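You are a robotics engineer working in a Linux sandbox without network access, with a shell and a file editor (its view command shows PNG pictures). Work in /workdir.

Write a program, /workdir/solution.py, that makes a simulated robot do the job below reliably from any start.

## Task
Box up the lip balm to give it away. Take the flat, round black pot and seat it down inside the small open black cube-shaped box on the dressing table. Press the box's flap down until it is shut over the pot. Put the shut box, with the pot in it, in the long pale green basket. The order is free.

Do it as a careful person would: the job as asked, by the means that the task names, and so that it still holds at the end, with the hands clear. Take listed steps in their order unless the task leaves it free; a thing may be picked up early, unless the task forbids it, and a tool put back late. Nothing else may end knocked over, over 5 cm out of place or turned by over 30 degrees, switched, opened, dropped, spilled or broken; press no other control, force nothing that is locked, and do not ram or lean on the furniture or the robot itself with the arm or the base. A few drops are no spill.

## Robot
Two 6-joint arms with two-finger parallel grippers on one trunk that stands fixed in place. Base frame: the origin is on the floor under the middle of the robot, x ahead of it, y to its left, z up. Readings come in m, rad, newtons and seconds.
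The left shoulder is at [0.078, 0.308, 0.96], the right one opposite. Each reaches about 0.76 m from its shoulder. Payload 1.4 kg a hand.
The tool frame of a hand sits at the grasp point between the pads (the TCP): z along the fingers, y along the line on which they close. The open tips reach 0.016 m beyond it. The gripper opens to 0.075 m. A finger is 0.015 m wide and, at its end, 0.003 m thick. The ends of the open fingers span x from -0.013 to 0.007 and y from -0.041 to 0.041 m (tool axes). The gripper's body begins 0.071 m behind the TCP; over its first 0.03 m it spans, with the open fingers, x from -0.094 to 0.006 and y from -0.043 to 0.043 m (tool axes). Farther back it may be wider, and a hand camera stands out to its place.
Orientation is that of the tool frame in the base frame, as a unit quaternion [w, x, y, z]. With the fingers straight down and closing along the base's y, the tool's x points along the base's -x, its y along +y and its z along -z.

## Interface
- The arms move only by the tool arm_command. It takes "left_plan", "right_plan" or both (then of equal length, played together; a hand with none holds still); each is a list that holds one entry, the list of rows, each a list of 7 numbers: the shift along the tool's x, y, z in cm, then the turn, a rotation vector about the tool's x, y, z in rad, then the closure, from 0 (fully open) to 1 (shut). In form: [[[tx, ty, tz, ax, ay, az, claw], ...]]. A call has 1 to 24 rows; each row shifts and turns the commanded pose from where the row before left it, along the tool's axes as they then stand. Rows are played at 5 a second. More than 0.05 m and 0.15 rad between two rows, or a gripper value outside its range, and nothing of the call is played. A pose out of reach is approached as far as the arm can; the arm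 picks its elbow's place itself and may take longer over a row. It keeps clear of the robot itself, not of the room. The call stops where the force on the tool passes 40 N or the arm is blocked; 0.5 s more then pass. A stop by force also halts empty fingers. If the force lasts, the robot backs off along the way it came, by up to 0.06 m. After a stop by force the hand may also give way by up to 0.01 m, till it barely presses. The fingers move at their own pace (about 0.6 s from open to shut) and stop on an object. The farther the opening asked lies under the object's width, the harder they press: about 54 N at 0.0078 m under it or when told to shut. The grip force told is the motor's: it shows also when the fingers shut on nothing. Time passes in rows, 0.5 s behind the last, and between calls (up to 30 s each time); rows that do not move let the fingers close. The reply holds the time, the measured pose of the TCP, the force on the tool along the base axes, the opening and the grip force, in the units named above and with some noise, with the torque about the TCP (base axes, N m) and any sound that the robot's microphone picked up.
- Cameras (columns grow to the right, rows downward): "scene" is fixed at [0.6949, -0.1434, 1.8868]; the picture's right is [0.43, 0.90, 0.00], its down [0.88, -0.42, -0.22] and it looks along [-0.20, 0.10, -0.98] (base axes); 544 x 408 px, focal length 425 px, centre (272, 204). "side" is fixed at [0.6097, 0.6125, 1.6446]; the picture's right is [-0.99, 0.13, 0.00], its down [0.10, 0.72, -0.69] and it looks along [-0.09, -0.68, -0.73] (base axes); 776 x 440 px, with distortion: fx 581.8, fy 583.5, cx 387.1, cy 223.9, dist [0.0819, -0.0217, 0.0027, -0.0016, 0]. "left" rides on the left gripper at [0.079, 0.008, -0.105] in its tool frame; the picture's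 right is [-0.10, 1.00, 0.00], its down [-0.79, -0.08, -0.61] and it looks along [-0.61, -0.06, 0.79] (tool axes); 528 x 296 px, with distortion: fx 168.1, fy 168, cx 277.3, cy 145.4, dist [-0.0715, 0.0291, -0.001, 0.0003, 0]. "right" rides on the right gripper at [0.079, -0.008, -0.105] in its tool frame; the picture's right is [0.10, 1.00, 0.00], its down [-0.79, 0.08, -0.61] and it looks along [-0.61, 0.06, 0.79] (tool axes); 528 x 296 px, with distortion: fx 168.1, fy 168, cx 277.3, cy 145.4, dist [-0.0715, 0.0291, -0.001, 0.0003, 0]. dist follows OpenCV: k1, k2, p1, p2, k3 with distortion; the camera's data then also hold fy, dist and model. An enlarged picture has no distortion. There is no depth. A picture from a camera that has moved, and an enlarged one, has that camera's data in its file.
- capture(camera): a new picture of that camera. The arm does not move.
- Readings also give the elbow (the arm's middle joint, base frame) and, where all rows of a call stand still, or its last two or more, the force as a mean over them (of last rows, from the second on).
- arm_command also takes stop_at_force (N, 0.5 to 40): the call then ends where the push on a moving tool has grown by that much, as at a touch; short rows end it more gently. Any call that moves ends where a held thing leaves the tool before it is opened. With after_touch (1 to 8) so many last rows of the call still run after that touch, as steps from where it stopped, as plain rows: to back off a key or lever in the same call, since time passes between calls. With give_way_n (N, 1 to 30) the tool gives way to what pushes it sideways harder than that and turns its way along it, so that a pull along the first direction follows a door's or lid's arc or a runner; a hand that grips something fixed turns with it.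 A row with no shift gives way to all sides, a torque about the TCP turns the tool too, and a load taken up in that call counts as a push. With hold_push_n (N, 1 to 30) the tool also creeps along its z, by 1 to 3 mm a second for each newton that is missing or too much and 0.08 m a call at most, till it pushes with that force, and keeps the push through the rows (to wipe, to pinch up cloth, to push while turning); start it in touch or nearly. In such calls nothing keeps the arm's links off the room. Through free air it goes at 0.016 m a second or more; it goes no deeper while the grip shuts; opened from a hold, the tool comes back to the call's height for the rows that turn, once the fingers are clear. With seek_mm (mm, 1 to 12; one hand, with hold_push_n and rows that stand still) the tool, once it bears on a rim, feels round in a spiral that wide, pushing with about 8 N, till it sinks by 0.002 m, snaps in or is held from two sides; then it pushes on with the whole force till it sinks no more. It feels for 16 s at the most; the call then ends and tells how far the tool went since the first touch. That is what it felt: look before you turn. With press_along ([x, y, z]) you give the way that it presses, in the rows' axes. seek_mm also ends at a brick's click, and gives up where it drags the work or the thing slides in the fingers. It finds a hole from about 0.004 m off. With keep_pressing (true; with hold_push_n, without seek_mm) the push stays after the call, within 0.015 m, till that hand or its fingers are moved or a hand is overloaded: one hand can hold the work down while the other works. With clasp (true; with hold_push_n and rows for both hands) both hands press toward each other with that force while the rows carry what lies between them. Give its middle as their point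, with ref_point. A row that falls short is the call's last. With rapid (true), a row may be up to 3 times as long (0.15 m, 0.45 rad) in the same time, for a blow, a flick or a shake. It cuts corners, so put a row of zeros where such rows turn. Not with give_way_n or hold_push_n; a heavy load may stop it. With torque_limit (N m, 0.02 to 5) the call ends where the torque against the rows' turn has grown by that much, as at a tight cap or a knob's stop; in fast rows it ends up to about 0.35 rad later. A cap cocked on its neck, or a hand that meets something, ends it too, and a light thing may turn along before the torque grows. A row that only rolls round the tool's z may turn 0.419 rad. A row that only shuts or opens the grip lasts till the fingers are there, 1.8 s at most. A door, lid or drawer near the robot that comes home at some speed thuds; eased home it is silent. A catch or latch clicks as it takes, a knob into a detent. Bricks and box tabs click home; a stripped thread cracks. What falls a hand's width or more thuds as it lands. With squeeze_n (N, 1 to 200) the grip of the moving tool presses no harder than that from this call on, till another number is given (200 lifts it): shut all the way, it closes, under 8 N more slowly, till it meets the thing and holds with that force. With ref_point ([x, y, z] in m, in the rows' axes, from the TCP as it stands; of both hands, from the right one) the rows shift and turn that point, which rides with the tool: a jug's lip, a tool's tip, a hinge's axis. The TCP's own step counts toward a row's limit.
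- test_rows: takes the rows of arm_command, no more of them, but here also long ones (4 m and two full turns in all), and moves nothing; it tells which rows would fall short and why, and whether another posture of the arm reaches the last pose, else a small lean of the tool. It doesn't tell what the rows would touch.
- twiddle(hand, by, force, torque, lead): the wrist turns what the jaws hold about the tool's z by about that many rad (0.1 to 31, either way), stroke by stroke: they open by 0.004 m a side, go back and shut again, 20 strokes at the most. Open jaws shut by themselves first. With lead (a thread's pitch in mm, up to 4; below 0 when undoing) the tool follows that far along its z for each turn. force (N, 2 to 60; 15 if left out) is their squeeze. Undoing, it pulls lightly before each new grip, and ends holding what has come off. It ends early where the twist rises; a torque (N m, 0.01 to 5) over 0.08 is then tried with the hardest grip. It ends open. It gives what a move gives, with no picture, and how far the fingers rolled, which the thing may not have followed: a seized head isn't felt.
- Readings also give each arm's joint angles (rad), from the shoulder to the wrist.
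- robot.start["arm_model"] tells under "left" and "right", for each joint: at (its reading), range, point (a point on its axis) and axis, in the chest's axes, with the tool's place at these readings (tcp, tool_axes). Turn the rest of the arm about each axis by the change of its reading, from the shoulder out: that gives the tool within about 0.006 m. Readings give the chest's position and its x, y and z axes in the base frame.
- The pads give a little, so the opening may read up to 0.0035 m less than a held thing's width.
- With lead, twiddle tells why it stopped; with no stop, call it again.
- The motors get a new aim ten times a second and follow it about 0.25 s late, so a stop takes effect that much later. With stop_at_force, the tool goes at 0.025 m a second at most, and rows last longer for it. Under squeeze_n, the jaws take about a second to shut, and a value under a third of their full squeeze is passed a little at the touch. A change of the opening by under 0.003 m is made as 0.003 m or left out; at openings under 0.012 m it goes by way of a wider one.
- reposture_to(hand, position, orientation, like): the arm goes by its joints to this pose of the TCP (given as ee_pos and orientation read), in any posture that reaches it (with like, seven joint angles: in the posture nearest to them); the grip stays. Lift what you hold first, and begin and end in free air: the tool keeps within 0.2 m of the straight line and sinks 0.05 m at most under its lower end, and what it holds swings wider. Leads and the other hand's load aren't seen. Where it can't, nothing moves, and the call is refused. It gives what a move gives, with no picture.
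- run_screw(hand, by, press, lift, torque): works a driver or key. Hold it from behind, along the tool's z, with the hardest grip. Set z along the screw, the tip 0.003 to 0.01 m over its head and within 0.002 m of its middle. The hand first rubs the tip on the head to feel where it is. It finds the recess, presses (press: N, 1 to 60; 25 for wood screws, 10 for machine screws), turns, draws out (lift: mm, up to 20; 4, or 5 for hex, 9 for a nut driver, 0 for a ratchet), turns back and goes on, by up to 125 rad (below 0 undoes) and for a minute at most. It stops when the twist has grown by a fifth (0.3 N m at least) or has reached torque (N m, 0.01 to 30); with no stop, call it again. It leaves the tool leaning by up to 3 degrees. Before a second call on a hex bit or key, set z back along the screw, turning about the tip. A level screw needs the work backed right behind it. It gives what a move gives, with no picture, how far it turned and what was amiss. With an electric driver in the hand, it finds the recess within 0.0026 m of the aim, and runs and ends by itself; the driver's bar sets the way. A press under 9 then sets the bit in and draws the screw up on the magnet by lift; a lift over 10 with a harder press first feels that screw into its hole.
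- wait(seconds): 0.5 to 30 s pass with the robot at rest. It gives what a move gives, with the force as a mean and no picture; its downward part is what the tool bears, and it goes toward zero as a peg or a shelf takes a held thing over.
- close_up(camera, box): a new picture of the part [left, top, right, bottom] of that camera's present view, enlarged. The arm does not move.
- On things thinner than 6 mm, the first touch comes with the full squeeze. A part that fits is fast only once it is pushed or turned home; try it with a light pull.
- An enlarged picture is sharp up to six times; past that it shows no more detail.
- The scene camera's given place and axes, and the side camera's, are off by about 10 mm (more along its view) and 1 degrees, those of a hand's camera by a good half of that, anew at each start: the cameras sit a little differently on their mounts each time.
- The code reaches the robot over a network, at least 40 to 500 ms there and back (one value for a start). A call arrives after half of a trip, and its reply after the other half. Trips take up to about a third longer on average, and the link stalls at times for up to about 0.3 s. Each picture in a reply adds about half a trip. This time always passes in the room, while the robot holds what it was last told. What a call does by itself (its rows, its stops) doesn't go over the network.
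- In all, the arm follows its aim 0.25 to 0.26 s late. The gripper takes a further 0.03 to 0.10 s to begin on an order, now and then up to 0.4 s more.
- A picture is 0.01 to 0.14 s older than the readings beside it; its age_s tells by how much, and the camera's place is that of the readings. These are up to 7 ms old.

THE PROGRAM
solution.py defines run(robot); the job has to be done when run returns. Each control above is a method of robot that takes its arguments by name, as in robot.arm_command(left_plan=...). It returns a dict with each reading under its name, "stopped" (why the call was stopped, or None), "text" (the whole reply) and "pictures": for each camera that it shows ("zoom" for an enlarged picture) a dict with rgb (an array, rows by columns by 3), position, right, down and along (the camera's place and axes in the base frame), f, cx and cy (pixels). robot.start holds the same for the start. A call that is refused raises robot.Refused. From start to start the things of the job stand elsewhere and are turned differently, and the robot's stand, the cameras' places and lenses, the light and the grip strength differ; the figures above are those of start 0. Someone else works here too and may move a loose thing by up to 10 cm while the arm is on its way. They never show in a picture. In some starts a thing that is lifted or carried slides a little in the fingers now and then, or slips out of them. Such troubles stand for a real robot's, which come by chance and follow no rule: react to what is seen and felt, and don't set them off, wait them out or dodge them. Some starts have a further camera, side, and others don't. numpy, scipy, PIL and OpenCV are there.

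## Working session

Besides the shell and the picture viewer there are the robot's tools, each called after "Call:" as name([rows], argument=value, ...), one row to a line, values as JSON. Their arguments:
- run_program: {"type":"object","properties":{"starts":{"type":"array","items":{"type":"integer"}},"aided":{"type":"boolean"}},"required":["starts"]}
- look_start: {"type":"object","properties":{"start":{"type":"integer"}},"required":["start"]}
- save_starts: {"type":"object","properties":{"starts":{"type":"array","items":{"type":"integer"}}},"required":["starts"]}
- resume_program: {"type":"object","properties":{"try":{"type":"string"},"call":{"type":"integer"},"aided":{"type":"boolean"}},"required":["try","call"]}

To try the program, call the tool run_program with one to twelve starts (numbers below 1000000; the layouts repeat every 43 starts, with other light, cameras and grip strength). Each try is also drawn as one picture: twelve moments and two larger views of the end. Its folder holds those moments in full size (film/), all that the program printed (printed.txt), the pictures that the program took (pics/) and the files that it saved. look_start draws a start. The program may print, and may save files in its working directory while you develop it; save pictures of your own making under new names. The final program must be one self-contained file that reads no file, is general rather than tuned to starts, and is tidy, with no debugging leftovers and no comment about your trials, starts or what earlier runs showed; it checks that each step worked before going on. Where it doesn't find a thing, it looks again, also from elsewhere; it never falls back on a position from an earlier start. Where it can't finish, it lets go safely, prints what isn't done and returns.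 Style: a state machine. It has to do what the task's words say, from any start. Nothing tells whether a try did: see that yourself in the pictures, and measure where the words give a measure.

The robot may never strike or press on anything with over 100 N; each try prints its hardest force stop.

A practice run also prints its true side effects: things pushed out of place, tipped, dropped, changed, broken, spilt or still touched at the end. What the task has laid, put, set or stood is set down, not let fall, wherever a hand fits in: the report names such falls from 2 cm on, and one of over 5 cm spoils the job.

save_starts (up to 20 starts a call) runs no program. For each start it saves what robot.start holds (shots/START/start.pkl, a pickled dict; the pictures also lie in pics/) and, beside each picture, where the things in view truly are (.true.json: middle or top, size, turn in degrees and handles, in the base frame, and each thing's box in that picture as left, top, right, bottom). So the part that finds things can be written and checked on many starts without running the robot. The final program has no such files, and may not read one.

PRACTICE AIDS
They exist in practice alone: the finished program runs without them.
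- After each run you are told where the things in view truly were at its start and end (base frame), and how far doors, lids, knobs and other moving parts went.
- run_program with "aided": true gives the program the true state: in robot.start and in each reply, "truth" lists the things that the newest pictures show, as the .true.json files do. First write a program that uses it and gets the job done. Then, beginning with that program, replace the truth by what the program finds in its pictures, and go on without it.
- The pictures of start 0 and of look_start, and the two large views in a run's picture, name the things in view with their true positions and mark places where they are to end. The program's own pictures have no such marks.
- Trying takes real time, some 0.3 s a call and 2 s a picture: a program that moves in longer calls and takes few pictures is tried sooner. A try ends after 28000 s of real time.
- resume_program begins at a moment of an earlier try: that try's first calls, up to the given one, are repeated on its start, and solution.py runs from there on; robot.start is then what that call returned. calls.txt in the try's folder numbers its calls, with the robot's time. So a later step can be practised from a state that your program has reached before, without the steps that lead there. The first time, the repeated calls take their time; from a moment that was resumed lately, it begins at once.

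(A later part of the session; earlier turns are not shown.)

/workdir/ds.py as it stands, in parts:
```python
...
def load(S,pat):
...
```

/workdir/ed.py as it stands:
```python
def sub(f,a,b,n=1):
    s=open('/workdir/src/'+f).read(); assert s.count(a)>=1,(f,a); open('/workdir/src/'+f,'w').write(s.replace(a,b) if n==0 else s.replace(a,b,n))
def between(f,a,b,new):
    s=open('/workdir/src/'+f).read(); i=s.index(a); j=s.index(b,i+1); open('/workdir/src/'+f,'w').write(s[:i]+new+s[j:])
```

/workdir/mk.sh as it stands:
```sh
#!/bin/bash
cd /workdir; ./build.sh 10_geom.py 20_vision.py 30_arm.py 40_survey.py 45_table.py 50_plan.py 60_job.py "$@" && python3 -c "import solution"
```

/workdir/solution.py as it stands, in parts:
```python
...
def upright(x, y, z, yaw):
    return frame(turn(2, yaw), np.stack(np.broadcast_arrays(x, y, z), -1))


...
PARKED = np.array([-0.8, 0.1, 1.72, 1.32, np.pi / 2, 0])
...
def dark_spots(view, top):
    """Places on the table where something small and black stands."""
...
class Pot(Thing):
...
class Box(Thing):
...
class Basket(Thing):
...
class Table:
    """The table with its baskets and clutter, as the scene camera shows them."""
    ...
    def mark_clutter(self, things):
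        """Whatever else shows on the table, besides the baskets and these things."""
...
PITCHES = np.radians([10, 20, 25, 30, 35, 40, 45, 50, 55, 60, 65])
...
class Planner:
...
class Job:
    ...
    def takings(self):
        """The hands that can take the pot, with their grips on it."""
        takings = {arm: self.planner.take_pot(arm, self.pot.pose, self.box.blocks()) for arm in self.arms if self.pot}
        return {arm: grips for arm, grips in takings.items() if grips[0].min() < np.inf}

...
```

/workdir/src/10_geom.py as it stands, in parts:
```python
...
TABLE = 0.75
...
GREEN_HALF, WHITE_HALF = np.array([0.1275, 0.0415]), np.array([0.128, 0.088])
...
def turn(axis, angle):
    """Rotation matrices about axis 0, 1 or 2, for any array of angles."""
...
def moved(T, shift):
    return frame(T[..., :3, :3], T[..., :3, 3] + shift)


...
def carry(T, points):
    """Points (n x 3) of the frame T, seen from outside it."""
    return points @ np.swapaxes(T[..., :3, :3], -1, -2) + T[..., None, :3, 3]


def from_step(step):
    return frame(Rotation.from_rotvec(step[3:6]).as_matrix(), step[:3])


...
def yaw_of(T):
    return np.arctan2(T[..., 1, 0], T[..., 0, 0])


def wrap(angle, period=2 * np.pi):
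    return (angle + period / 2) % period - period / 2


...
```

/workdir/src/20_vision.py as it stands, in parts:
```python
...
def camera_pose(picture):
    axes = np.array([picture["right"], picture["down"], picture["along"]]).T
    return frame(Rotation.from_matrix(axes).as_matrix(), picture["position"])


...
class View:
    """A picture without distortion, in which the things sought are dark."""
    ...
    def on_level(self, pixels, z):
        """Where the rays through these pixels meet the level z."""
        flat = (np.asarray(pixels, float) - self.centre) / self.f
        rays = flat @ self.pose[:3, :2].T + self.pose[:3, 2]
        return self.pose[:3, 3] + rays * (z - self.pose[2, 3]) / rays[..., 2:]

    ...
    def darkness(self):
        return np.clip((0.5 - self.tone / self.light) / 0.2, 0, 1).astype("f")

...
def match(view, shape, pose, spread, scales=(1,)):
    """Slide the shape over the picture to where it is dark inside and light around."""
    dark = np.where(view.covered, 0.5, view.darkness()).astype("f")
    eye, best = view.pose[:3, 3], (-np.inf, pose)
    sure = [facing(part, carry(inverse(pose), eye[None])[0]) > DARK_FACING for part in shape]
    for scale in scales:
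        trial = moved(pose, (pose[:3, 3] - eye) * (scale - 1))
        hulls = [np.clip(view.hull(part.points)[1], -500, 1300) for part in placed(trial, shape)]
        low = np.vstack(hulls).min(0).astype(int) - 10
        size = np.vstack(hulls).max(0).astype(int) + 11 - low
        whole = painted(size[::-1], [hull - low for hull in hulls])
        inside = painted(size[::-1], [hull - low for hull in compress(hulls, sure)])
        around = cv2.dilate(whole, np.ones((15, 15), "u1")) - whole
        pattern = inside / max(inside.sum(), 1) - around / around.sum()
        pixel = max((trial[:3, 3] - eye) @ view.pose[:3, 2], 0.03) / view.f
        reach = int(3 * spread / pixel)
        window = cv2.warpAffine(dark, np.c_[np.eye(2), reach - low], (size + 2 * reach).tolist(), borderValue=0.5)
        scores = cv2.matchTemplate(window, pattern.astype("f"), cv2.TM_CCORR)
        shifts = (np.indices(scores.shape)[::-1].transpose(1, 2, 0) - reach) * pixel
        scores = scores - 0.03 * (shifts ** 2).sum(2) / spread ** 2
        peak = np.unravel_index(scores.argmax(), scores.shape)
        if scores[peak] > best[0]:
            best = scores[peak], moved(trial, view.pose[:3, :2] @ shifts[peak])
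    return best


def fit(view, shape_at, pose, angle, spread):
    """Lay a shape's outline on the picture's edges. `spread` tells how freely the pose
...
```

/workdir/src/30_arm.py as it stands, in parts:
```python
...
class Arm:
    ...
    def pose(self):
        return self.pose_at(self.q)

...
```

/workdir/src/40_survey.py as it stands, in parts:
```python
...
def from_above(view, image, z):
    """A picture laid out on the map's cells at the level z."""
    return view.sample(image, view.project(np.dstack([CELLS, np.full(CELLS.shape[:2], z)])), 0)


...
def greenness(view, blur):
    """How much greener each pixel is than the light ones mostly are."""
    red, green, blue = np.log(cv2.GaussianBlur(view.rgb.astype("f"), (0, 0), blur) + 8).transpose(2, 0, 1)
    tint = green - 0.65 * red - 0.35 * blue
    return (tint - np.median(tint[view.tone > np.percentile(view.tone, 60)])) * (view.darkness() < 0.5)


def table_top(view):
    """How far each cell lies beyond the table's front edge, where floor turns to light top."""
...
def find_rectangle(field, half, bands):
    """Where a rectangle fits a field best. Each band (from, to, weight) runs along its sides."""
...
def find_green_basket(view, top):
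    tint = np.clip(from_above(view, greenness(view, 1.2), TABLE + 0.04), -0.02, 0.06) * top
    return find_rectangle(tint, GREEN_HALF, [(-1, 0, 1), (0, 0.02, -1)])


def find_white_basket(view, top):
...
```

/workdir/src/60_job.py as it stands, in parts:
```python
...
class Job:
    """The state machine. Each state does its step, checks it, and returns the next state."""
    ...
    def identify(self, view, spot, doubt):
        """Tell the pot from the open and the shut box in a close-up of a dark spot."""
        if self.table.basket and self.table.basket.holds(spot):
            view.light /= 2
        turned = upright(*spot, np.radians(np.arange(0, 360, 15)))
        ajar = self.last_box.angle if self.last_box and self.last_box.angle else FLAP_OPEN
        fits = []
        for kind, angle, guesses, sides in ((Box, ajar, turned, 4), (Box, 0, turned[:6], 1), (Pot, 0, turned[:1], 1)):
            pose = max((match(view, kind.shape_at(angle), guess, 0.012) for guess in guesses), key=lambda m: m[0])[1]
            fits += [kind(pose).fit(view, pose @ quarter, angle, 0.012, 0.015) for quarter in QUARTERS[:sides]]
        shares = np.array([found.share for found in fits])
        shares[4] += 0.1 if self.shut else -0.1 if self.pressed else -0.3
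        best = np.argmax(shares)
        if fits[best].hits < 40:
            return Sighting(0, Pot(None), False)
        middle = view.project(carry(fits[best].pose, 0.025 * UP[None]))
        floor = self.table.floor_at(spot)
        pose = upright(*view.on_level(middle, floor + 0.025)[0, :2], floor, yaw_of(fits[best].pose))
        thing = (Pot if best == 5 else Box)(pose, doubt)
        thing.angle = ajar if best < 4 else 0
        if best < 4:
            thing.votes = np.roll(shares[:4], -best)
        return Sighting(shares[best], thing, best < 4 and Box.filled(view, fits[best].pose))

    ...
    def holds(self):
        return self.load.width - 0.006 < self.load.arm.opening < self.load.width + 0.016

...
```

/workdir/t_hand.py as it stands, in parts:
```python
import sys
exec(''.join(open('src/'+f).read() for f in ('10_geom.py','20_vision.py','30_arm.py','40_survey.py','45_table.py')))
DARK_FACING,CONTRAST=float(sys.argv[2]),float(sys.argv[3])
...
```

View /tmp/a.png

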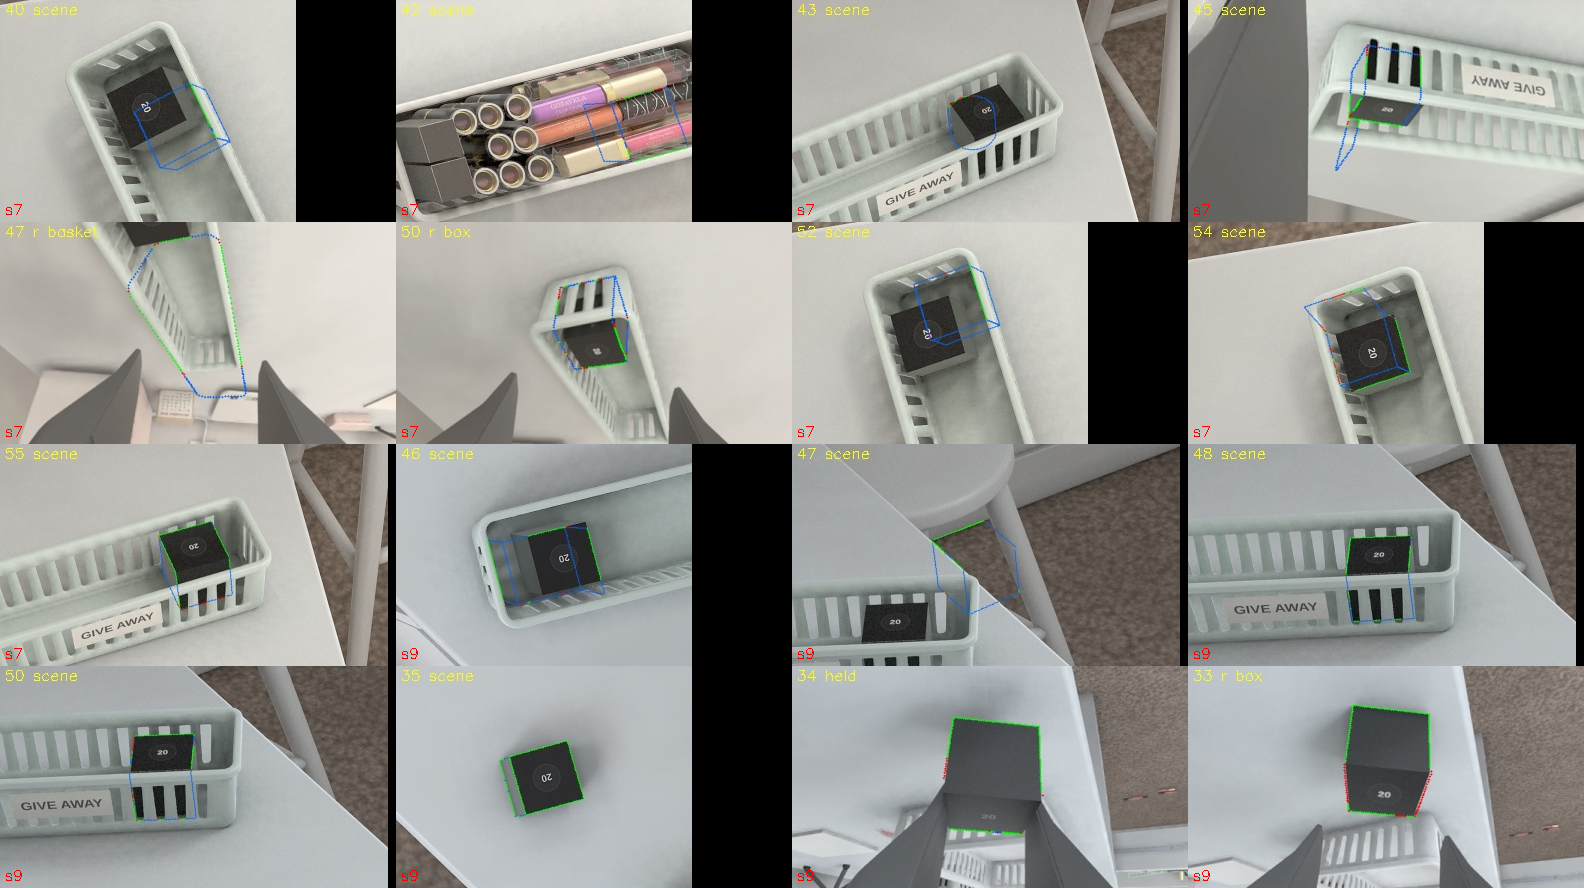

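```bash
cd /workdir && cat > t_id3.py <<'E'
import sys,solution as S,ds,types,numpy as np,pickle,os,time,cv2
from multiprocessing import Pool
np.set_printoptions(precision=2,suppress=True,linewidth=200)
def cases(pat):
    seen=set()
    for e in ds.load(S,pat):
        if e['tag']!='scene': continue
        v=e['view'](); h,w=v.tone.shape; T=e['truth']
        if 'lip balm box' not in T or 'lip balm box flap' not in T: continue
        spot=np.r_[e['guess'][-1][0][:2,3],S.TABLE] if 0 else v.on_level([[w/2,h/2]],S.TABLE+.025)[0]-[0,0,.025]
        d={k:np.linalg.norm(spot[:2]-T[k]['centre'][:2]) for k in('lip balm box','lip balm pot') if k in T}
        shut=T['lip balm box flap']['now']<5; inb=T['lip balm box']['centre'][2]>.772
        kind=('basket' if inb else 'shut' if shut else 'box') if d['lip balm box']<.04 else 'pot' if d.get('lip balm pot',1)<.04 else 'other' if min(d.values())>.09 else None
        cam='scene' if v.pose[2,3]>1.75 else 'side' if v.pose[2,3]>1.4 else 'hand'
        key=(e['run'].split('_')[1],kind,tuple(np.round(spot[:2]/.012)),d.get('lip balm pot',1)<.04,cam)
        if key in seen or kind is None: continue
        seen.add(key); e=dict(e); del e['view']
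        yield dict(e=e,kind=kind,cam=cam,spot=spot,shut=shut,full=d.get('lip balm pot',1)<.04)
def view(e):
    v=S.View(dict(rgb=cv2.imdecode(e['jpg'],1),f=e['f'],cx=e['c'][0],cy=e['c'][1]),e['pose'])
    v.covered=np.unpackbits(e['cov'])[:v.tone.size].reshape(v.tone.shape); return v
def one(c):
    e,kind,shut=c['e'],c['kind'],c['shut']; v=view(e); T=e['truth']
    j=types.SimpleNamespace(last_box=None,shut=shut,pressed=shut,table=types.SimpleNamespace(floor_at=lambda p:.75,basket=types.SimpleNamespace(holds=lambda p:kind=='basket')))
    t=time.process_time(); s=S.Job.identify(j,v,c['spot'],0); t=time.process_time()-t
    got=s.thing.name+('0' if s.thing.angle==0 and s.thing.name=='box' else '')
    ye=abs(np.degrees(S.wrap(S.yaw_of(s.thing.pose)-np.radians(T['lip balm box']['yaw']+90),np.pi/2 if shut else 2*np.pi))) if s.share and kind in('box','shut','basket') else 0
    return got,s.share,ye,s.filled,t
if __name__=='__main__':
    C=[c for c in cases(sys.argv[1]) if len(sys.argv)<3 or c['kind'] in sys.argv[2]]; R={}
    for c,(got,sh,ye,fl,t) in zip(C,Pool(2).map(one,C)):
        kind=c['kind']; R.setdefault((c['cam'],kind),[]).append((sh,ye,t))
        if (kind!='other' and (got!={'box':'box','shut':'box0','pot':'pot','basket':'box0'}[kind] or sh<.7)) or ye>8 or (kind=='other' and sh>.58) or (kind=='box' and fl is not None and fl!=c['full']):
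            print(c['e']['run'],c['e']['n'],c['cam'],kind,got,'%.2f yaw %.0f'%(sh,ye),fl,c['full'])
    for k in sorted(R): a=np.array(R[k]); print(k,len(a),np.sort(a[:,0])[[0,len(a)//10,len(a)//2,-1]],'t %.1f'%a[:,2].mean())
E
./mk.sh; export OMP_NUM_THREADS=1 OPENBLAS_NUM_THREADS=1; time python3 t_id3.py '01[5-7]_*'
```

```text
015_start2 14 scene box box 1.23 yaw 90 False False
015_start2 51 scene box box 1.15 yaw 179 False False
015_start8 12 scene box box 1.24 yaw 91 False False
016_start2 18 scene box box 1.31 yaw 180 False False
016_start2 25 scene box box 1.27 yaw 180 False False
016_start5 59 side other box0 0.64 yaw 0 False False
016_start8 16 scene box box 1.32 yaw 92 False False
017_start10 16 scene box pot 0.00 yaw 0 False False
017_start10 33 scene box box 0.27 yaw 179 True True
017_start10 35 scene box box 1.22 yaw 1 False True
017_start10 39 hand box box 1.26 yaw 91 False True
017_start10 41 hand box box 0.96 yaw 1 False True
017_start10 43 hand box box 1.11 yaw 90 False True
017_start10 61 hand box box 0.97 yaw 0 False True
017_start10 86 hand box box 0.77 yaw 1 False True
017_start10 128 hand box box 0.78 yaw 1 False True
017_start11 0 scene box pot 0.00 yaw 0 False False
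017_start11 12 scene box pot 0.00 yaw 0 False False
017_start9 47 side other box0 0.60 yaw 0 False False
('hand', 'basket') 1 [0.96 0.96 0.96 0.96] t 0.2
('hand', 'box') 6 [0.77 0.77 0.97 1.26] t 0.3
('hand', 'other') 13 [0.   0.   0.   0.55] t 0.2
('scene', 'basket') 11 [1.   1.19 1.34 1.43] t 0.3
('scene', 'box') 56 [0.   0.93 1.2  1.52] t 0.3
('scene', 'other') 19 [0.   0.   0.35 0.5 ] t 0.3
('scene', 'pot') 20 [0.84 0.87 1.07 1.16] t 0.3
('scene', 'shut') 27 [1.22 1.37 1.39 1.73] t 0.3
('side', 'basket') 9 [0.74 0.74 1.   1.09] t 0.3
('side', 'box') 1 [0.94 0.94 0.94 0.94] t 0.3
('side', 'other') 7 [0.   0.   0.   0.64] t 0.3
('side', 'pot') 4 [0.81 0.81 0.88 0.88] t 0.3
real	0m32.877s
user	0m56.931s
sys	0m0.567s
```

```bash
cd /workdir && cp -r src src_017 && python3 - <<'E'
from ed import *
sub('20_vision.py','''    dark = np.where(view.covered, 0.5, view.darkness()).astype("f")
''','''    dark = np.clip(np.log(0.6 * view.light / (view.tone + 1)) / 2, 0, 1)
    dark = np.where(view.covered, 0.4, dark).astype("f")
''')
sub('20_vision.py','borderValue=0.5)','borderValue=0.4)')
sub('60_job.py','''        if self.table.basket and self.table.basket.holds(spot):
            view.light /= 2
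''','')
E
./mk.sh; export OMP_NUM_THREADS=1 OPENBLAS_NUM_THREADS=1; time python3 t_id3.py '01[5-7]_*' | grep -v "yaw \(9.\|1[78].\)"; cat t_hand.py
```

```text
016_start5 60 side basket box 0.67 yaw 1 True True
016_start5 61 side basket pot 0.00 yaw 0 False True
017_start10 35 scene box box 1.22 yaw 1 False True
017_start10 41 hand box box 0.96 yaw 1 False True
017_start10 61 hand box box 0.97 yaw 0 False True
017_start10 86 hand box box 0.76 yaw 1 False True
017_start10 101 hand other box 0.59 yaw 0 False False
017_start10 103 hand other box 0.59 yaw 0 False False
017_start10 128 hand box box 0.78 yaw 1 False True
('hand', 'basket') 1 [0.97 0.97 0.97 0.97] t 0.3
('hand', 'box') 6 [0.76 0.76 0.97 1.26] t 0.3
('hand', 'other') 13 [0.   0.   0.   0.59] t 0.3
('scene', 'basket') 11 [1.   1.19 1.34 1.43] t 0.3
('scene', 'box') 56 [0.85 0.98 1.19 1.52] t 0.3
('scene', 'other') 19 [0.   0.   0.   0.47] t 0.3
('scene', 'pot') 20 [0.85 0.87 1.07 1.16] t 0.3
('scene', 'shut') 27 [1.22 1.37 1.39 1.73] t 0.3
('side', 'basket') 9 [0.   0.   1.   1.09] t 0.4
('side', 'box') 1 [0.94 0.94 0.94 0.94] t 0.4
('side', 'other') 7 [0.   0.   0.   0.56] t 0.4
('side', 'pot') 4 [0.81 0.81 0.88 0.89] t 0.4
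import sys
exec(''.join(open('src/'+f).read() for f in ('10_geom.py','20_vision.py','30_arm.py','40_survey.py','45_table.py')))
DARK_FACING,CONTRAST=float(sys.argv[2]),float(sys.argv[3])
import ds,types
S=types.SimpleNamespace(View=View); NO_FIT=Fit(None,0,None,0,0)
np.set_printoptions(precision=2,suppress=True,linewidth=200)
R=[]; cnt={}
for e in ds.load(S,sys.argv[1]):
    if e['tag'][2:] not in('box','pot') or not e['fit'] or e['fit'][4]<.5: continue
    cnt[e['run']]=cnt.get(e['run'],0)+1
    if cnt[e['run']]>22 or len(e['guess'])>1: continue
    v=e['view'](); cov=np.unpackbits(e['cov'])[:v.tone.size].reshape(v.tone.shape); th=Box if 'box' in e['tag'] else Pot
    F=fit(v,th.shape_at,*e['guess'][0],[.016]*3+[.05,.05,*th.freedom],cov) or NO_FIT
    d=np.linalg.norm(carry(F.pose,np.array([[0,0,.04]]))-carry(e['fit'][0],np.array([[0,0,.04]])))*1000
    R.append((e['fit'][4],F.share,d))
    if d>1 or F.share<.7: print(e['run'],e['n'],np.array(R[-1]))
print(len(R),np.percentile(R,[0,5,50,95,100],axis=0).T)
real	0m36.279s
user	1m3.802s
sys	0m0.376s
```

```bash
cd /workdir && cat > t_hand2.py <<'E'
import sys,solution as S,ds,numpy as np,cv2
from multiprocessing import Pool
from t_id3 import view
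np.set_printoptions(precision=2,suppress=True,linewidth=200)
def one(e):
    v=view(e); th=(S.Box if 'box' in e['tag'] else S.Pot)(None); rng=np.random.default_rng(e['n']); out=[]
    pose,angle=e['fit'][0],e['fit'][1]; angle=0 if angle<.3 else S.FLAP_OPEN
    dist=np.linalg.norm(pose[:3,3]-v.pose[:3,3]); 
    for k in range(2):
        far=dist>.23 and k; sp=.035 if far else .008
        g=S.moved(pose,rng.normal(size=3)*sp*(.4 if far else .5))@S.from_step(np.r_[0,0,0,rng.normal(size=3)*.03])
        F=th.fit(v,g,angle,sp)
        d=np.linalg.norm(S.carry(F.pose,np.array([[0,0,.03]]))-S.carry(pose,np.array([[0,0,.03]])))*1000 if F.hits else 99
        out.append((e['fit'][4],F.share,d))
    return out
if __name__=='__main__':
    E=[]; cnt={}
    for e in ds.load(S,sys.argv[1]):
        if e['tag'][2:] not in('box','pot') or not e['fit'] or e['fit'][4]<.6: continue
        cnt[e['run']]=cnt.get(e['run'],0)+1
        if cnt[e['run']]<=25: del e['view']; E.append(e)
    R=Pool(2).map(one,E)
    for e,r in zip(E,R):
        if max(x[2] for x in r)>3 or min(x[1] for x in r)<.55: print(e['run'],e['n'],e['tag'],np.array(r).ravel())
    R=np.vstack(R); print(len(R),np.percentile(R,[0,5,50,95,100],axis=0).T)
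E
export OMP_NUM_THREADS=1 OPENBLAS_NUM_THREADS=1; time python3 t_hand2.py '01[67]_*'; cp src/20_vision.py /tmp/v_new.py; cp src_017/20_vision.py src/; ./mk.sh;  python3 t_hand2.py '01[67]_*'; cp /tmp/v_new.py src/20_vision.py; ./mk.sh
```

```text
016_start1 32 r box [ 0.95  0.   99.    0.95  0.   99.  ]
016_start3 32 r box [ 1.22  0.   99.    1.22  0.   99.  ]
016_start8 39 r box [ 0.94  0.   99.    0.94  0.   99.  ]
017_start12 23 r box [ 0.98  0.   99.    0.98  0.   99.  ]
017_start2 33 r box [ 1.  0. 99.  1.  0. 99.]
017_start5 30 r box [ 1.01  0.   99.    1.01  0.   99.  ]
017_start6 29 r box [ 1.  0. 99.  1.  0. 99.]
017_start7 30 r box [ 1.  0. 99.  1.  0. 99.]
528 [[ 0.75  0.91  1.    1.2   1.28]
 [ 0.    0.92  1.    1.29  1.57]
 [ 0.    0.01  0.04  0.27 99.  ]]
016_start1 32 r box [ 0.95  0.   99.    0.95  0.   99.  ]
016_start3 32 r box [ 1.22  0.   99.    1.22  0.   99.  ]
016_start8 39 r box [ 0.94  0.   99.    0.94  0.   99.  ]
017_start12 23 r box [ 0.98  0.   99.    0.98  0.   99.  ]
017_start2 33 r box [ 1.  0. 99.  1.  0. 99.]
017_start5 30 r box [ 1.01  0.   99.    1.01  0.   99.  ]
017_start6 29 r box [ 1.  0. 99.  1.  0. 99.]
017_start7 30 r box [ 1.  0. 99.  1.  0. 99.]
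528 [[ 0.75  0.91  1.    1.2   1.28]
 [ 0.    0.92  1.    1.29  1.57]
 [ 0.    0.01  0.04  0.27 99.  ]]
real	0m11.697s
user	0m21.167s
sys	0m0.957s
```

```bash
cd /workdir && cat > t_bask.py <<'E'
import sys,solution as S,pickle,glob,numpy as np,cv2
np.set_printoptions(precision=1,suppress=True,linewidth=200)
for d in sorted(glob.glob('runs/'+sys.argv[1])):
    L=[e for e in pickle.load(open(d+'/log.pkl','rb')) if e['tag']=='capture']; out=[]
    if not any('give away basket' in e['truth'] and e['truth'].get('lip balm box',{}).get('centre',[0,0,0])[2]>.772 for e in L): continue
    for e in L[:1]+[e for e in L if e['truth'].get('lip balm box',{}).get('centre',[0,0,0])[2]>.772][:1]:
        v=S.View(e['pic'],S.camera_pose(e['pic'])); top=S.table_top(v)>0; sc,p=S.find_green_basket(v,top); T=e['truth']['give away basket']; c=T.get('top',T.get('centre'))
        R=S.turn(2,np.radians(T['yaw']))[:2,:2]
        out.append('%.3f %s %3.0f'%(sc,(p[:2,3]-c[:2])@R*1000,np.degrees(S.wrap(S.yaw_of(p)-np.radians(T['yaw']),np.pi))))
    print(d[5:],' | '.join(out))
    t=np.clip(S.from_above(v,S.greenness(v,1.2),S.TABLE+.04),-.02,.08); cv2.imwrite('/tmp/g_%s.png'%d[5:],((t+.02)*2550).astype('u1')[40:140,20:200])
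E
python3 t_bask.py '01[5-7]_*'; python3 -c "
import cv2,glob,numpy as np
I=[cv2.imread(f) for f in sorted(glob.glob('/tmp/g_017*'))][:6]
cv2.imwrite('/tmp/a.png',cv2.resize(np.vstack([np.hstack(I[:3]),np.hstack(I[3:])]),None,fx=2.5,fy=2.5,interpolation=0))"
```

```text
015_start0 0.041 [ -3.7 -13.7]   0 | 0.030 [ -3.7 -13.7]   0
016_start1 0.036 [ 8. -9.]  -1 | 0.027 [49.6  2. ] -13
016_start3 0.042 [-1.  -0.1]   1 | 0.032 [-0.9 -1.1]   1
016_start5 0.043 [13.1 -5.8]  -2 | 0.031 [13.1 -5.8]  -2
016_start8 0.035 [  6.9 -10.4]   3 | 0.027 [  6.9 -10.4]   3
017_start12 0.042 [-14.4  -4.1]   0 | 0.032 [-14.4  -4.1]   0
017_start2 0.044 [-6.6  1.2]   0 | 0.033 [-6.6  1.2]   0
017_start5 0.043 [13.1 -5.8]  -2 | 0.031 [13.1 -5.8]  -2
017_start6 0.044 [ -1.3 -14.3]  -1 | 0.035 [-29.6 -13.7]  -1
017_start7 0.039 [20.5 11.2]   2 | 0.028 [-47.8   8.2]   2
017_start9 0.044 [-3.1 -0.7]   0 | 0.033 [-66.2   2.2]  -2
```

View /tmp/a.png

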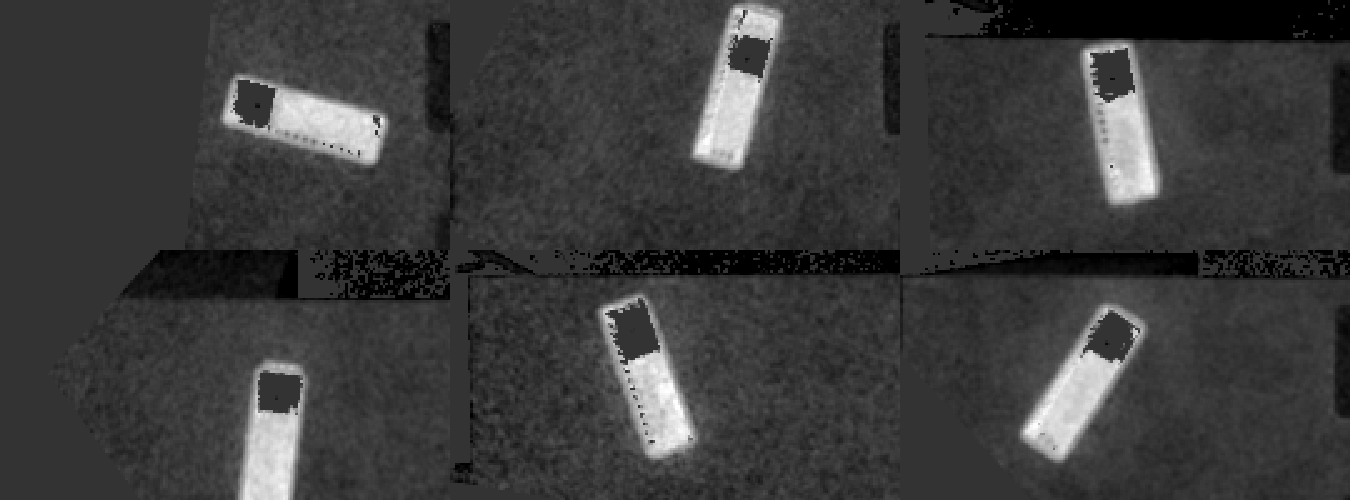

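```bash
cd /workdir && python3 - <<'E'
from ed import *
sub('40_survey.py','''    tint = np.clip(from_above(view, greenness(view, 1.2), TABLE + 0.04), -0.02, 0.06) * top
    return find_rectangle(tint, GREEN_HALF, [(-1, 0, 1), (0, 0.02, -1)])
''','''    tint = np.clip(from_above(view, greenness(view, 1.2), TABLE + 0.04), -0.02, 0.06) * top
    without_holes = cv2.morphologyEx(tint, cv2.MORPH_CLOSE, cv2.getStructuringElement(cv2.MORPH_ELLIPSE, (17, 17)))
    return find_rectangle(without_holes, GREEN_HALF, [(-1, 0, 1), (0, 0.02, -1)])
''')
E
./mk.sh; python3 t_bask.py '01[5-7]_*'; cat t_survey.py
```

```text
015_start0 0.041 [ -3.7 -13.7]   0 | 0.041 [ -3.7 -13.7]   0
016_start1 0.036 [ 8. -9.]  -1 | 0.032 [ 4.  -8.5]  -1
016_start3 0.041 [-1.  -0.1]   1 | 0.040 [-0.9 -1.1]   1
016_start5 0.043 [13.1 -5.8]  -2 | 0.040 [13.1 -5.8]  -2
016_start8 0.036 [ 6.6 -6.5]   3 | 0.035 [ 6.6 -6.5]   3
017_start12 0.041 [-14.4  -4.1]   0 | 0.041 [-14.4  -4.1]   0
017_start2 0.043 [-6.6  1.2]   0 | 0.041 [-6.6  1.2]   0
017_start5 0.043 [13.1 -5.8]  -2 | 0.041 [13.1 -5.8]  -2
017_start6 0.043 [  2.7 -13.8]  -1 | 0.041 [ -1.3 -14.3]  -1
017_start7 0.040 [20.5 11.2]   2 | 0.036 [20.5 11.2]   2
017_start9 0.043 [-3.1 -0.7]   0 | 0.038 [-3.1 -0.7]   0
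exec(''.join(open('src/'+f).read() for f in ('10_geom.py','20_vision.py','30_arm.py','40_survey.py')))
import pickle,time,sys
from lay import L
np.set_printoptions(precision=0,suppress=True,linewidth=200)
ims=[]
for s in range(43):
    p=pickle.load(open(f'shots/{s}/start.pkl','rb'))['pictures']['scene']; v=View(p,camera_pose(p)); t=time.time()
    top=table_top(v)>0; sc,B=find_green_basket(v,top); sw,W=find_white_basket(v,top); sp=list(dark_spots(v,top)); l=L[s]
    db=[np.linalg.norm(x[:2]-l['box'][:2]) for x in sp]; dp=[np.linalg.norm(x[:2]-l['pot'][:2]) for x in sp]
    off=sp[np.argmin(dp)][:2]-l['pot'][:2]
    edge=[CELLS[top[:,j].argmax(),0,0]-(l['pot'][0]-.12)-off[0] for j in(120,175,200)]
    print(s,'%.3f'%sc,(B[:2,3]-l['bask']-off)*1000,'%.0f'%np.degrees(wrap(yaw_of(B)-np.radians(l['byaw']),np.pi)),'W %.2f'%sw,(W[:2,3]-l['pot'][:2]-off)*1000,'%.0f'%np.degrees(wrap(yaw_of(W)-np.pi/2,np.pi)),'potlevel %.2f'%(v.sample(v.tone,v.project(sp[np.argmin(dp)]+[0,0,.025])[None,None])[0,0]/np.percentile(v.tone,75)),'n',len(sp),'box %.0f'%(min(db)*1000),'off',off*1000,'%.2f'%(time.time()-t))
    im=from_above(v,v.rgb,TABLE+.028).copy(); r=from_above(v,roughness(v),TABLE+.028)>1
    im[r&top]=(255,0,0); im[~top]//=2
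    for x in sp: cv2.circle(im,tuple(int(c) for c in((x[:2]-MAP_LOW)/CELL)[::-1]),10,(0,0,255),1)
    c=carry(B,corners([-.1275,.1275],[-.0415,.0415],[0]))[[0,1,3,2],:2]; cv2.polylines(im,[((c-MAP_LOW)/CELL)[:,::-1].astype('i4')],True,(0,255,0))
    im=im[::-1,::-1].copy(); cv2.putText(im,str(s),(3,14),0,.5,(255,255,0)); ims.append(im)
M=np.vstack([np.hstack((ims+[ims[0]*0]*5)[k:k+6]) for k in range(0,43,6)]); cv2.imwrite('/tmp/a.png',M[...,::-1])
```

```bash
cd /workdir && cat t_plan.py lay.py | cut -c1-260; cat > mock.py <<'E'
import solution as S,pickle,types,numpy as np
from lay import L
def job(s):
    st=pickle.load(open(f'/workdir/shots/{s}/start.pkl','rb')); j=S.Job(types.SimpleNamespace(start=st))
    p=st['pictures']['scene']; v=S.View(p,S.camera_pose(p)); l=L[s]
    j.table=t=S.Table(v); j.planner=S.Planner(t); top=t.inward>0; t.basket=S.Basket(S.find_green_basket(v,top)[1])
    sp=list(S.dark_spots(v,top)); off=min(sp,key=lambda x:np.linalg.norm(x[:2]-l['pot'][:2]))[:2]-l['pot'][:2]
    j.pot=S.Pot(S.upright(*(l['pot'][:2]+off),.752,0)); j.box=S.Box(S.upright(*(l['box'][:2]+off),.75,np.radians(l['yaw']+90)))
    for a in j.arms: a.error[6:8]=off; a.q=S.PARKED.copy()
    t.mark_clutter([j.pot,j.box]); return j
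E
cat > t_pot.py <<'E'
import sys,mock,solution as S,numpy as np
for s in eval(sys.argv[1]):
    j=mock.job(s); W=j.table.others[0][0]; print('start',s,W[:2,3],np.degrees(S.yaw_of(W)))
    W=S.upright(*W[:3,3],S.wrap(S.yaw_of(W)-np.pi/2,np.pi))
    for x in (.058,.05,.04,.02,0,-.02,-.04,-.05,-.058):
        row=[]
        for y in (.098,.09,.08,.06,0,-.06,-.08,-.09,-.098):
            j.pot.pose=S.upright(*S.carry(W,np.array([[x,y,0]]))[0,:2],.752,0); T=j.takings()
            c=min([(t[0].min(),np.degrees(S.PITCHES[t[0].argmin()]),a.name[0]) for a,t in T.items()],default=None)
            row.append('%5.1f/%2.0f%s'%c if c else '    -    ')
        print('%6.3f'%x,' '.join(row))
E
python3 t_pot.py '[11,2,6]'
```

```text
exec(''.join(open('src/'+f).read() for f in ('10_geom.py','20_vision.py','30_arm.py','40_survey.py','45_table.py','50_plan.py')))
import pickle,time,sys
from lay import L
np.set_printoptions(precision=3,suppress=True,linewidth=200)
class R: pass
def setup(s):
    rb=R(); rb.start=pickle.load(open(f'shots/{s}/start.pkl','rb')); p=rb.start['pictures']['scene']; v=View(p,camera_pose(p)); l=L[s]
    tb=Table(v); arms=[Arm(rb,h) for h in('left','right')]
    tb.others=[(upright(*l['pot'][:2],TABLE,np.pi/2),WHITE_HALF)]; tb.basket.pose=upright(*l['bask'],TABLE,np.radians(l['byaw']))
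    tb.inward=CELLS[...,0]-(l['pot'][0]-.12); tb.clutter=np.full(tb.inward.shape,1.)
    return tb,arms,upright(*l['pot'][:2],TABLE+.002,0),upright(*l['box'][:2],TABLE,np.radians(l['yaw']+90))
def d(T,arm): return 'p%.0f sw%.0f'%(np.degrees(pitch_of(T)),np.degrees(wrap(yaw_of(T)+np.pi-arm.bearing(T[:3,3]))))
if __name__=='__main__':
  for s in eval(sys.argv[1]):
    tb,arms,pot,box=setup(s); P=Planner(tb); t=time.time()
    takings={a:P.take_pot(a,pot,box_blocks(box,FLAP_OPEN)) for a in arms}; takings={a:t for a,t in takings.items() if t[0].min()<np.inf}
    out=f'{s}'
    for k in range(4):
        now=P.work_left(arms,takings,box,FLAP_OPEN); out+=' now %.1f'%now
        b=tw=P.move_box(arms,takings,box,FLAP_OPEN,Pot(pot).blocks())
        if now<b.cost+ONE_MOVE: out+=' (mv %.1f)'%b.cost; break
        m=b if b.cost<np.inf else tw
        if m.cost==np.inf: out+=' STUCK'; break
        sk=np.degrees(wrap(yaw_of(m.grip),np.pi/2))
        out+=' | mv %.1f %s %s sk%.0f -> %s %s'%(b.cost,m.arm.name[0]+'W'*(m.width<.01),d(box@m.grip,m.arm),sk,m.goal[:2,3],d(m.goal@m.grip,m.arm)); box=m.goal
    if now<np.inf:
        pk=P.pack(arms[0],takings[arms[0]],box,FLAP_OPEN); sh=cheapest(P.shut(a,box,FLAP_OPEN) for a in arms); dl=cheapest(P.deliver(a,box) for a in arms)
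        sq=upright(0,0,0,-wrap(yaw_of(dl.grip),np.pi/2))@dl.grip; pb=P.put_in_basket(Plan(0,dl.arm,sq))
        out+=' | pack %.1f p%.0f rel%.0f shut %.1f%s dl %.1f%s %s put %.1f dr%.0f'%(pk.cost,np.degrees(pitch_of(pk.grip)),np.degrees(wrap(yaw_of(box)-arms[0].bearing(box[:3,3]))),sh.cost,sh.arm.name[0],dl.cost,dl.arm.name[0],d(box@dl.grip,dl.arm),pb.cost,pb.go
    print(out,'%.0fs'%(time.time()-t),flush=True)
import pickle, json, numpy as np, glob, sys
L={}
for s in range(43):
    t=json.load(open(f'shots/{s}/pics/000_scene.true.json'))['things']
    T={x['name']:x for x in t}
    p=T['lip balm pot'];b=T['lip balm box'];g=T['give away basket']
    gc=np.array(g.get('top',g.get('centre')))[:2]
    L[s]=dict(pot=np.array(p['centre']),box=np.array(b['centre']),yaw=b['yaw'],bask=gc,byaw=g['yaw'],flap=T['lip balm box flap'])
if __name__=='__main__':
  for s,l in L.items():
    Lb=np.array([.06,.3]);Rb=np.array([.06,-.3])
    u=np.array([np.cos(np.radians(l['byaw'])),np.sin(np.radians(l['byaw']))])
    rs=[np.linalg.norm(l['bask']+u*t-Rb) for t in np.linspace(-.08,.08,17)]
    k=np.argmin(rs); pt=l['bask']+u*np.linspace(-.08,.08,17)[k]
    az=np.degrees(np.arctan2(*(pt-Rb)[::-1]))
    azb=np.degrees(np.arctan2(*(l['box'][:2]-Rb)[::-1]))
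    print(s,'pot',l['pot'][:2],'rL %.2f rR %.2f'%(np.linalg.norm(l['pot'][:2]-Lb),np.linalg.norm(l['pot'][:2]-Rb)),'| box',l['box'][:2],'rL %.2f rR %.2f'%(np.linalg.norm(l['box'][:2]-Lb),np.linalg.norm(l['box'][:2]-Rb)),'hinge rel %4.0f'%((l['yaw']+90-azb+180)
start 11 [0.636 0.204] 90.0
 0.058   3.3/45l     -         -       2.0/35l   1.7/45l   2.4/45l     -         -         -    
 0.050   3.1/35l     -         -       0.1/35l   0.2/40l   0.4/40l     -         -         -    
 0.040   3.1/35l     -       3.4/40l   0.1/35l   0.0/35l   0.2/40l   1.4/50l   1.8/55l   4.3/45l
 0.020   3.0/30l     -       1.9/40l   0.0/30l   0.0/30l   0.0/35l   1.1/50l   1.1/50l   3.0/55l
 0.000   3.0/30l   2.5/40l   1.0/35l   0.0/25l   0.0/30l   0.0/30l   0.7/35l   1.8/55l   2.0/55l
-0.020   3.0/30l   3.4/35l   0.9/30l   0.0/25l   0.0/30l   0.0/30l   0.6/30l   1.3/35l   2.5/45l
-0.040   3.0/30l     -         -       0.0/25l   0.0/25l   0.1/25l     -         -       3.2/25l
-0.050   3.0/30l     -         -       0.1/20l   0.0/25l   0.2/20l     -         -       4.2/25l
-0.058   3.0/25l     -         -       1.3/10l   0.6/20l   1.5/20l     -         -       5.2/20l
start 2 [0.58 0.2 ] 90.0
 0.058   3.1/30l     -         -       0.2/35l   0.1/30l   0.2/35l     -         -       3.5/35l
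 0.050   3.1/30l     -       3.5/35l   0.0/25l   0.0/30l   0.0/30l   3.5/35l     -       3.4/35l
 0.040   3.1/30l   2.0/50l   1.0/40l   0.0/25l   0.0/30l   0.0/30l   0.7/40l   1.5/50l   2.6/55l
 0.020   3.1/30l   2.4/40l   0.9/35l   0.0/25l   0.0/30l   0.0/30l   0.4/35l   0.8/40l   1.3/45l
 0.000   3.1/30l   2.4/40l   0.9/35l   0.0/25l   0.0/30l   0.0/30l   0.4/30l   0.7/40l   1.2/40l
-0.020   3.1/30l   2.8/10l   1.0/30l   0.0/25l   0.0/30l   0.0/30l   0.5/30l   0.9/30l   1.3/35l
-0.040   3.1/30l     -       2.1/10l   0.0/25l   0.0/25l   0.0/25l   3.5/10l     -       3.4/20l
-0.050   3.1/30l     -         -       0.1/20l   0.1/25l   0.1/25l     -         -       3.5/20l
-0.058   3.1/25l     -         -       0.4/10l   0.4/10l   0.5/10l     -         -       3.6/20l
start 6 [0.676 0.26 ] 90.0
 0.058     -         -         -       5.2/50l     -       6.1/50l     -         -         -    
 0.050     -         -         -         -         -         -         -         -         -    
 0.040   5.0/50l     -         -       0.8/50l   0.9/50l   1.5/55l     -         -       4.2/50l
 0.020   4.9/50l     -       1.8/50l   0.2/40l   0.2/40l   0.3/45l   2.0/50l     -       4.2/45l
 0.000   4.8/50l     -       1.2/45l   0.0/35l   0.0/35l   0.2/40l   1.3/45l     -       4.2/40l
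-0.020   4.7/50l   6.3/40l   1.8/35l   0.0/30l   0.0/30l   0.0/35l   1.6/40l     -       4.2/35l
-0.040   4.7/40l     -         -       0.0/30l   0.0/30l   0.0/30l   5.5/40l     -       4.3/30l
-0.050   5.0/30l     -         -       0.1/25l   0.3/25l   0.3/30l     -         -       4.5/30l
-0.058   5.5/25l     -         -       1.9/20l   2.7/25l   2.2/25l     -         -       4.6/30l
```

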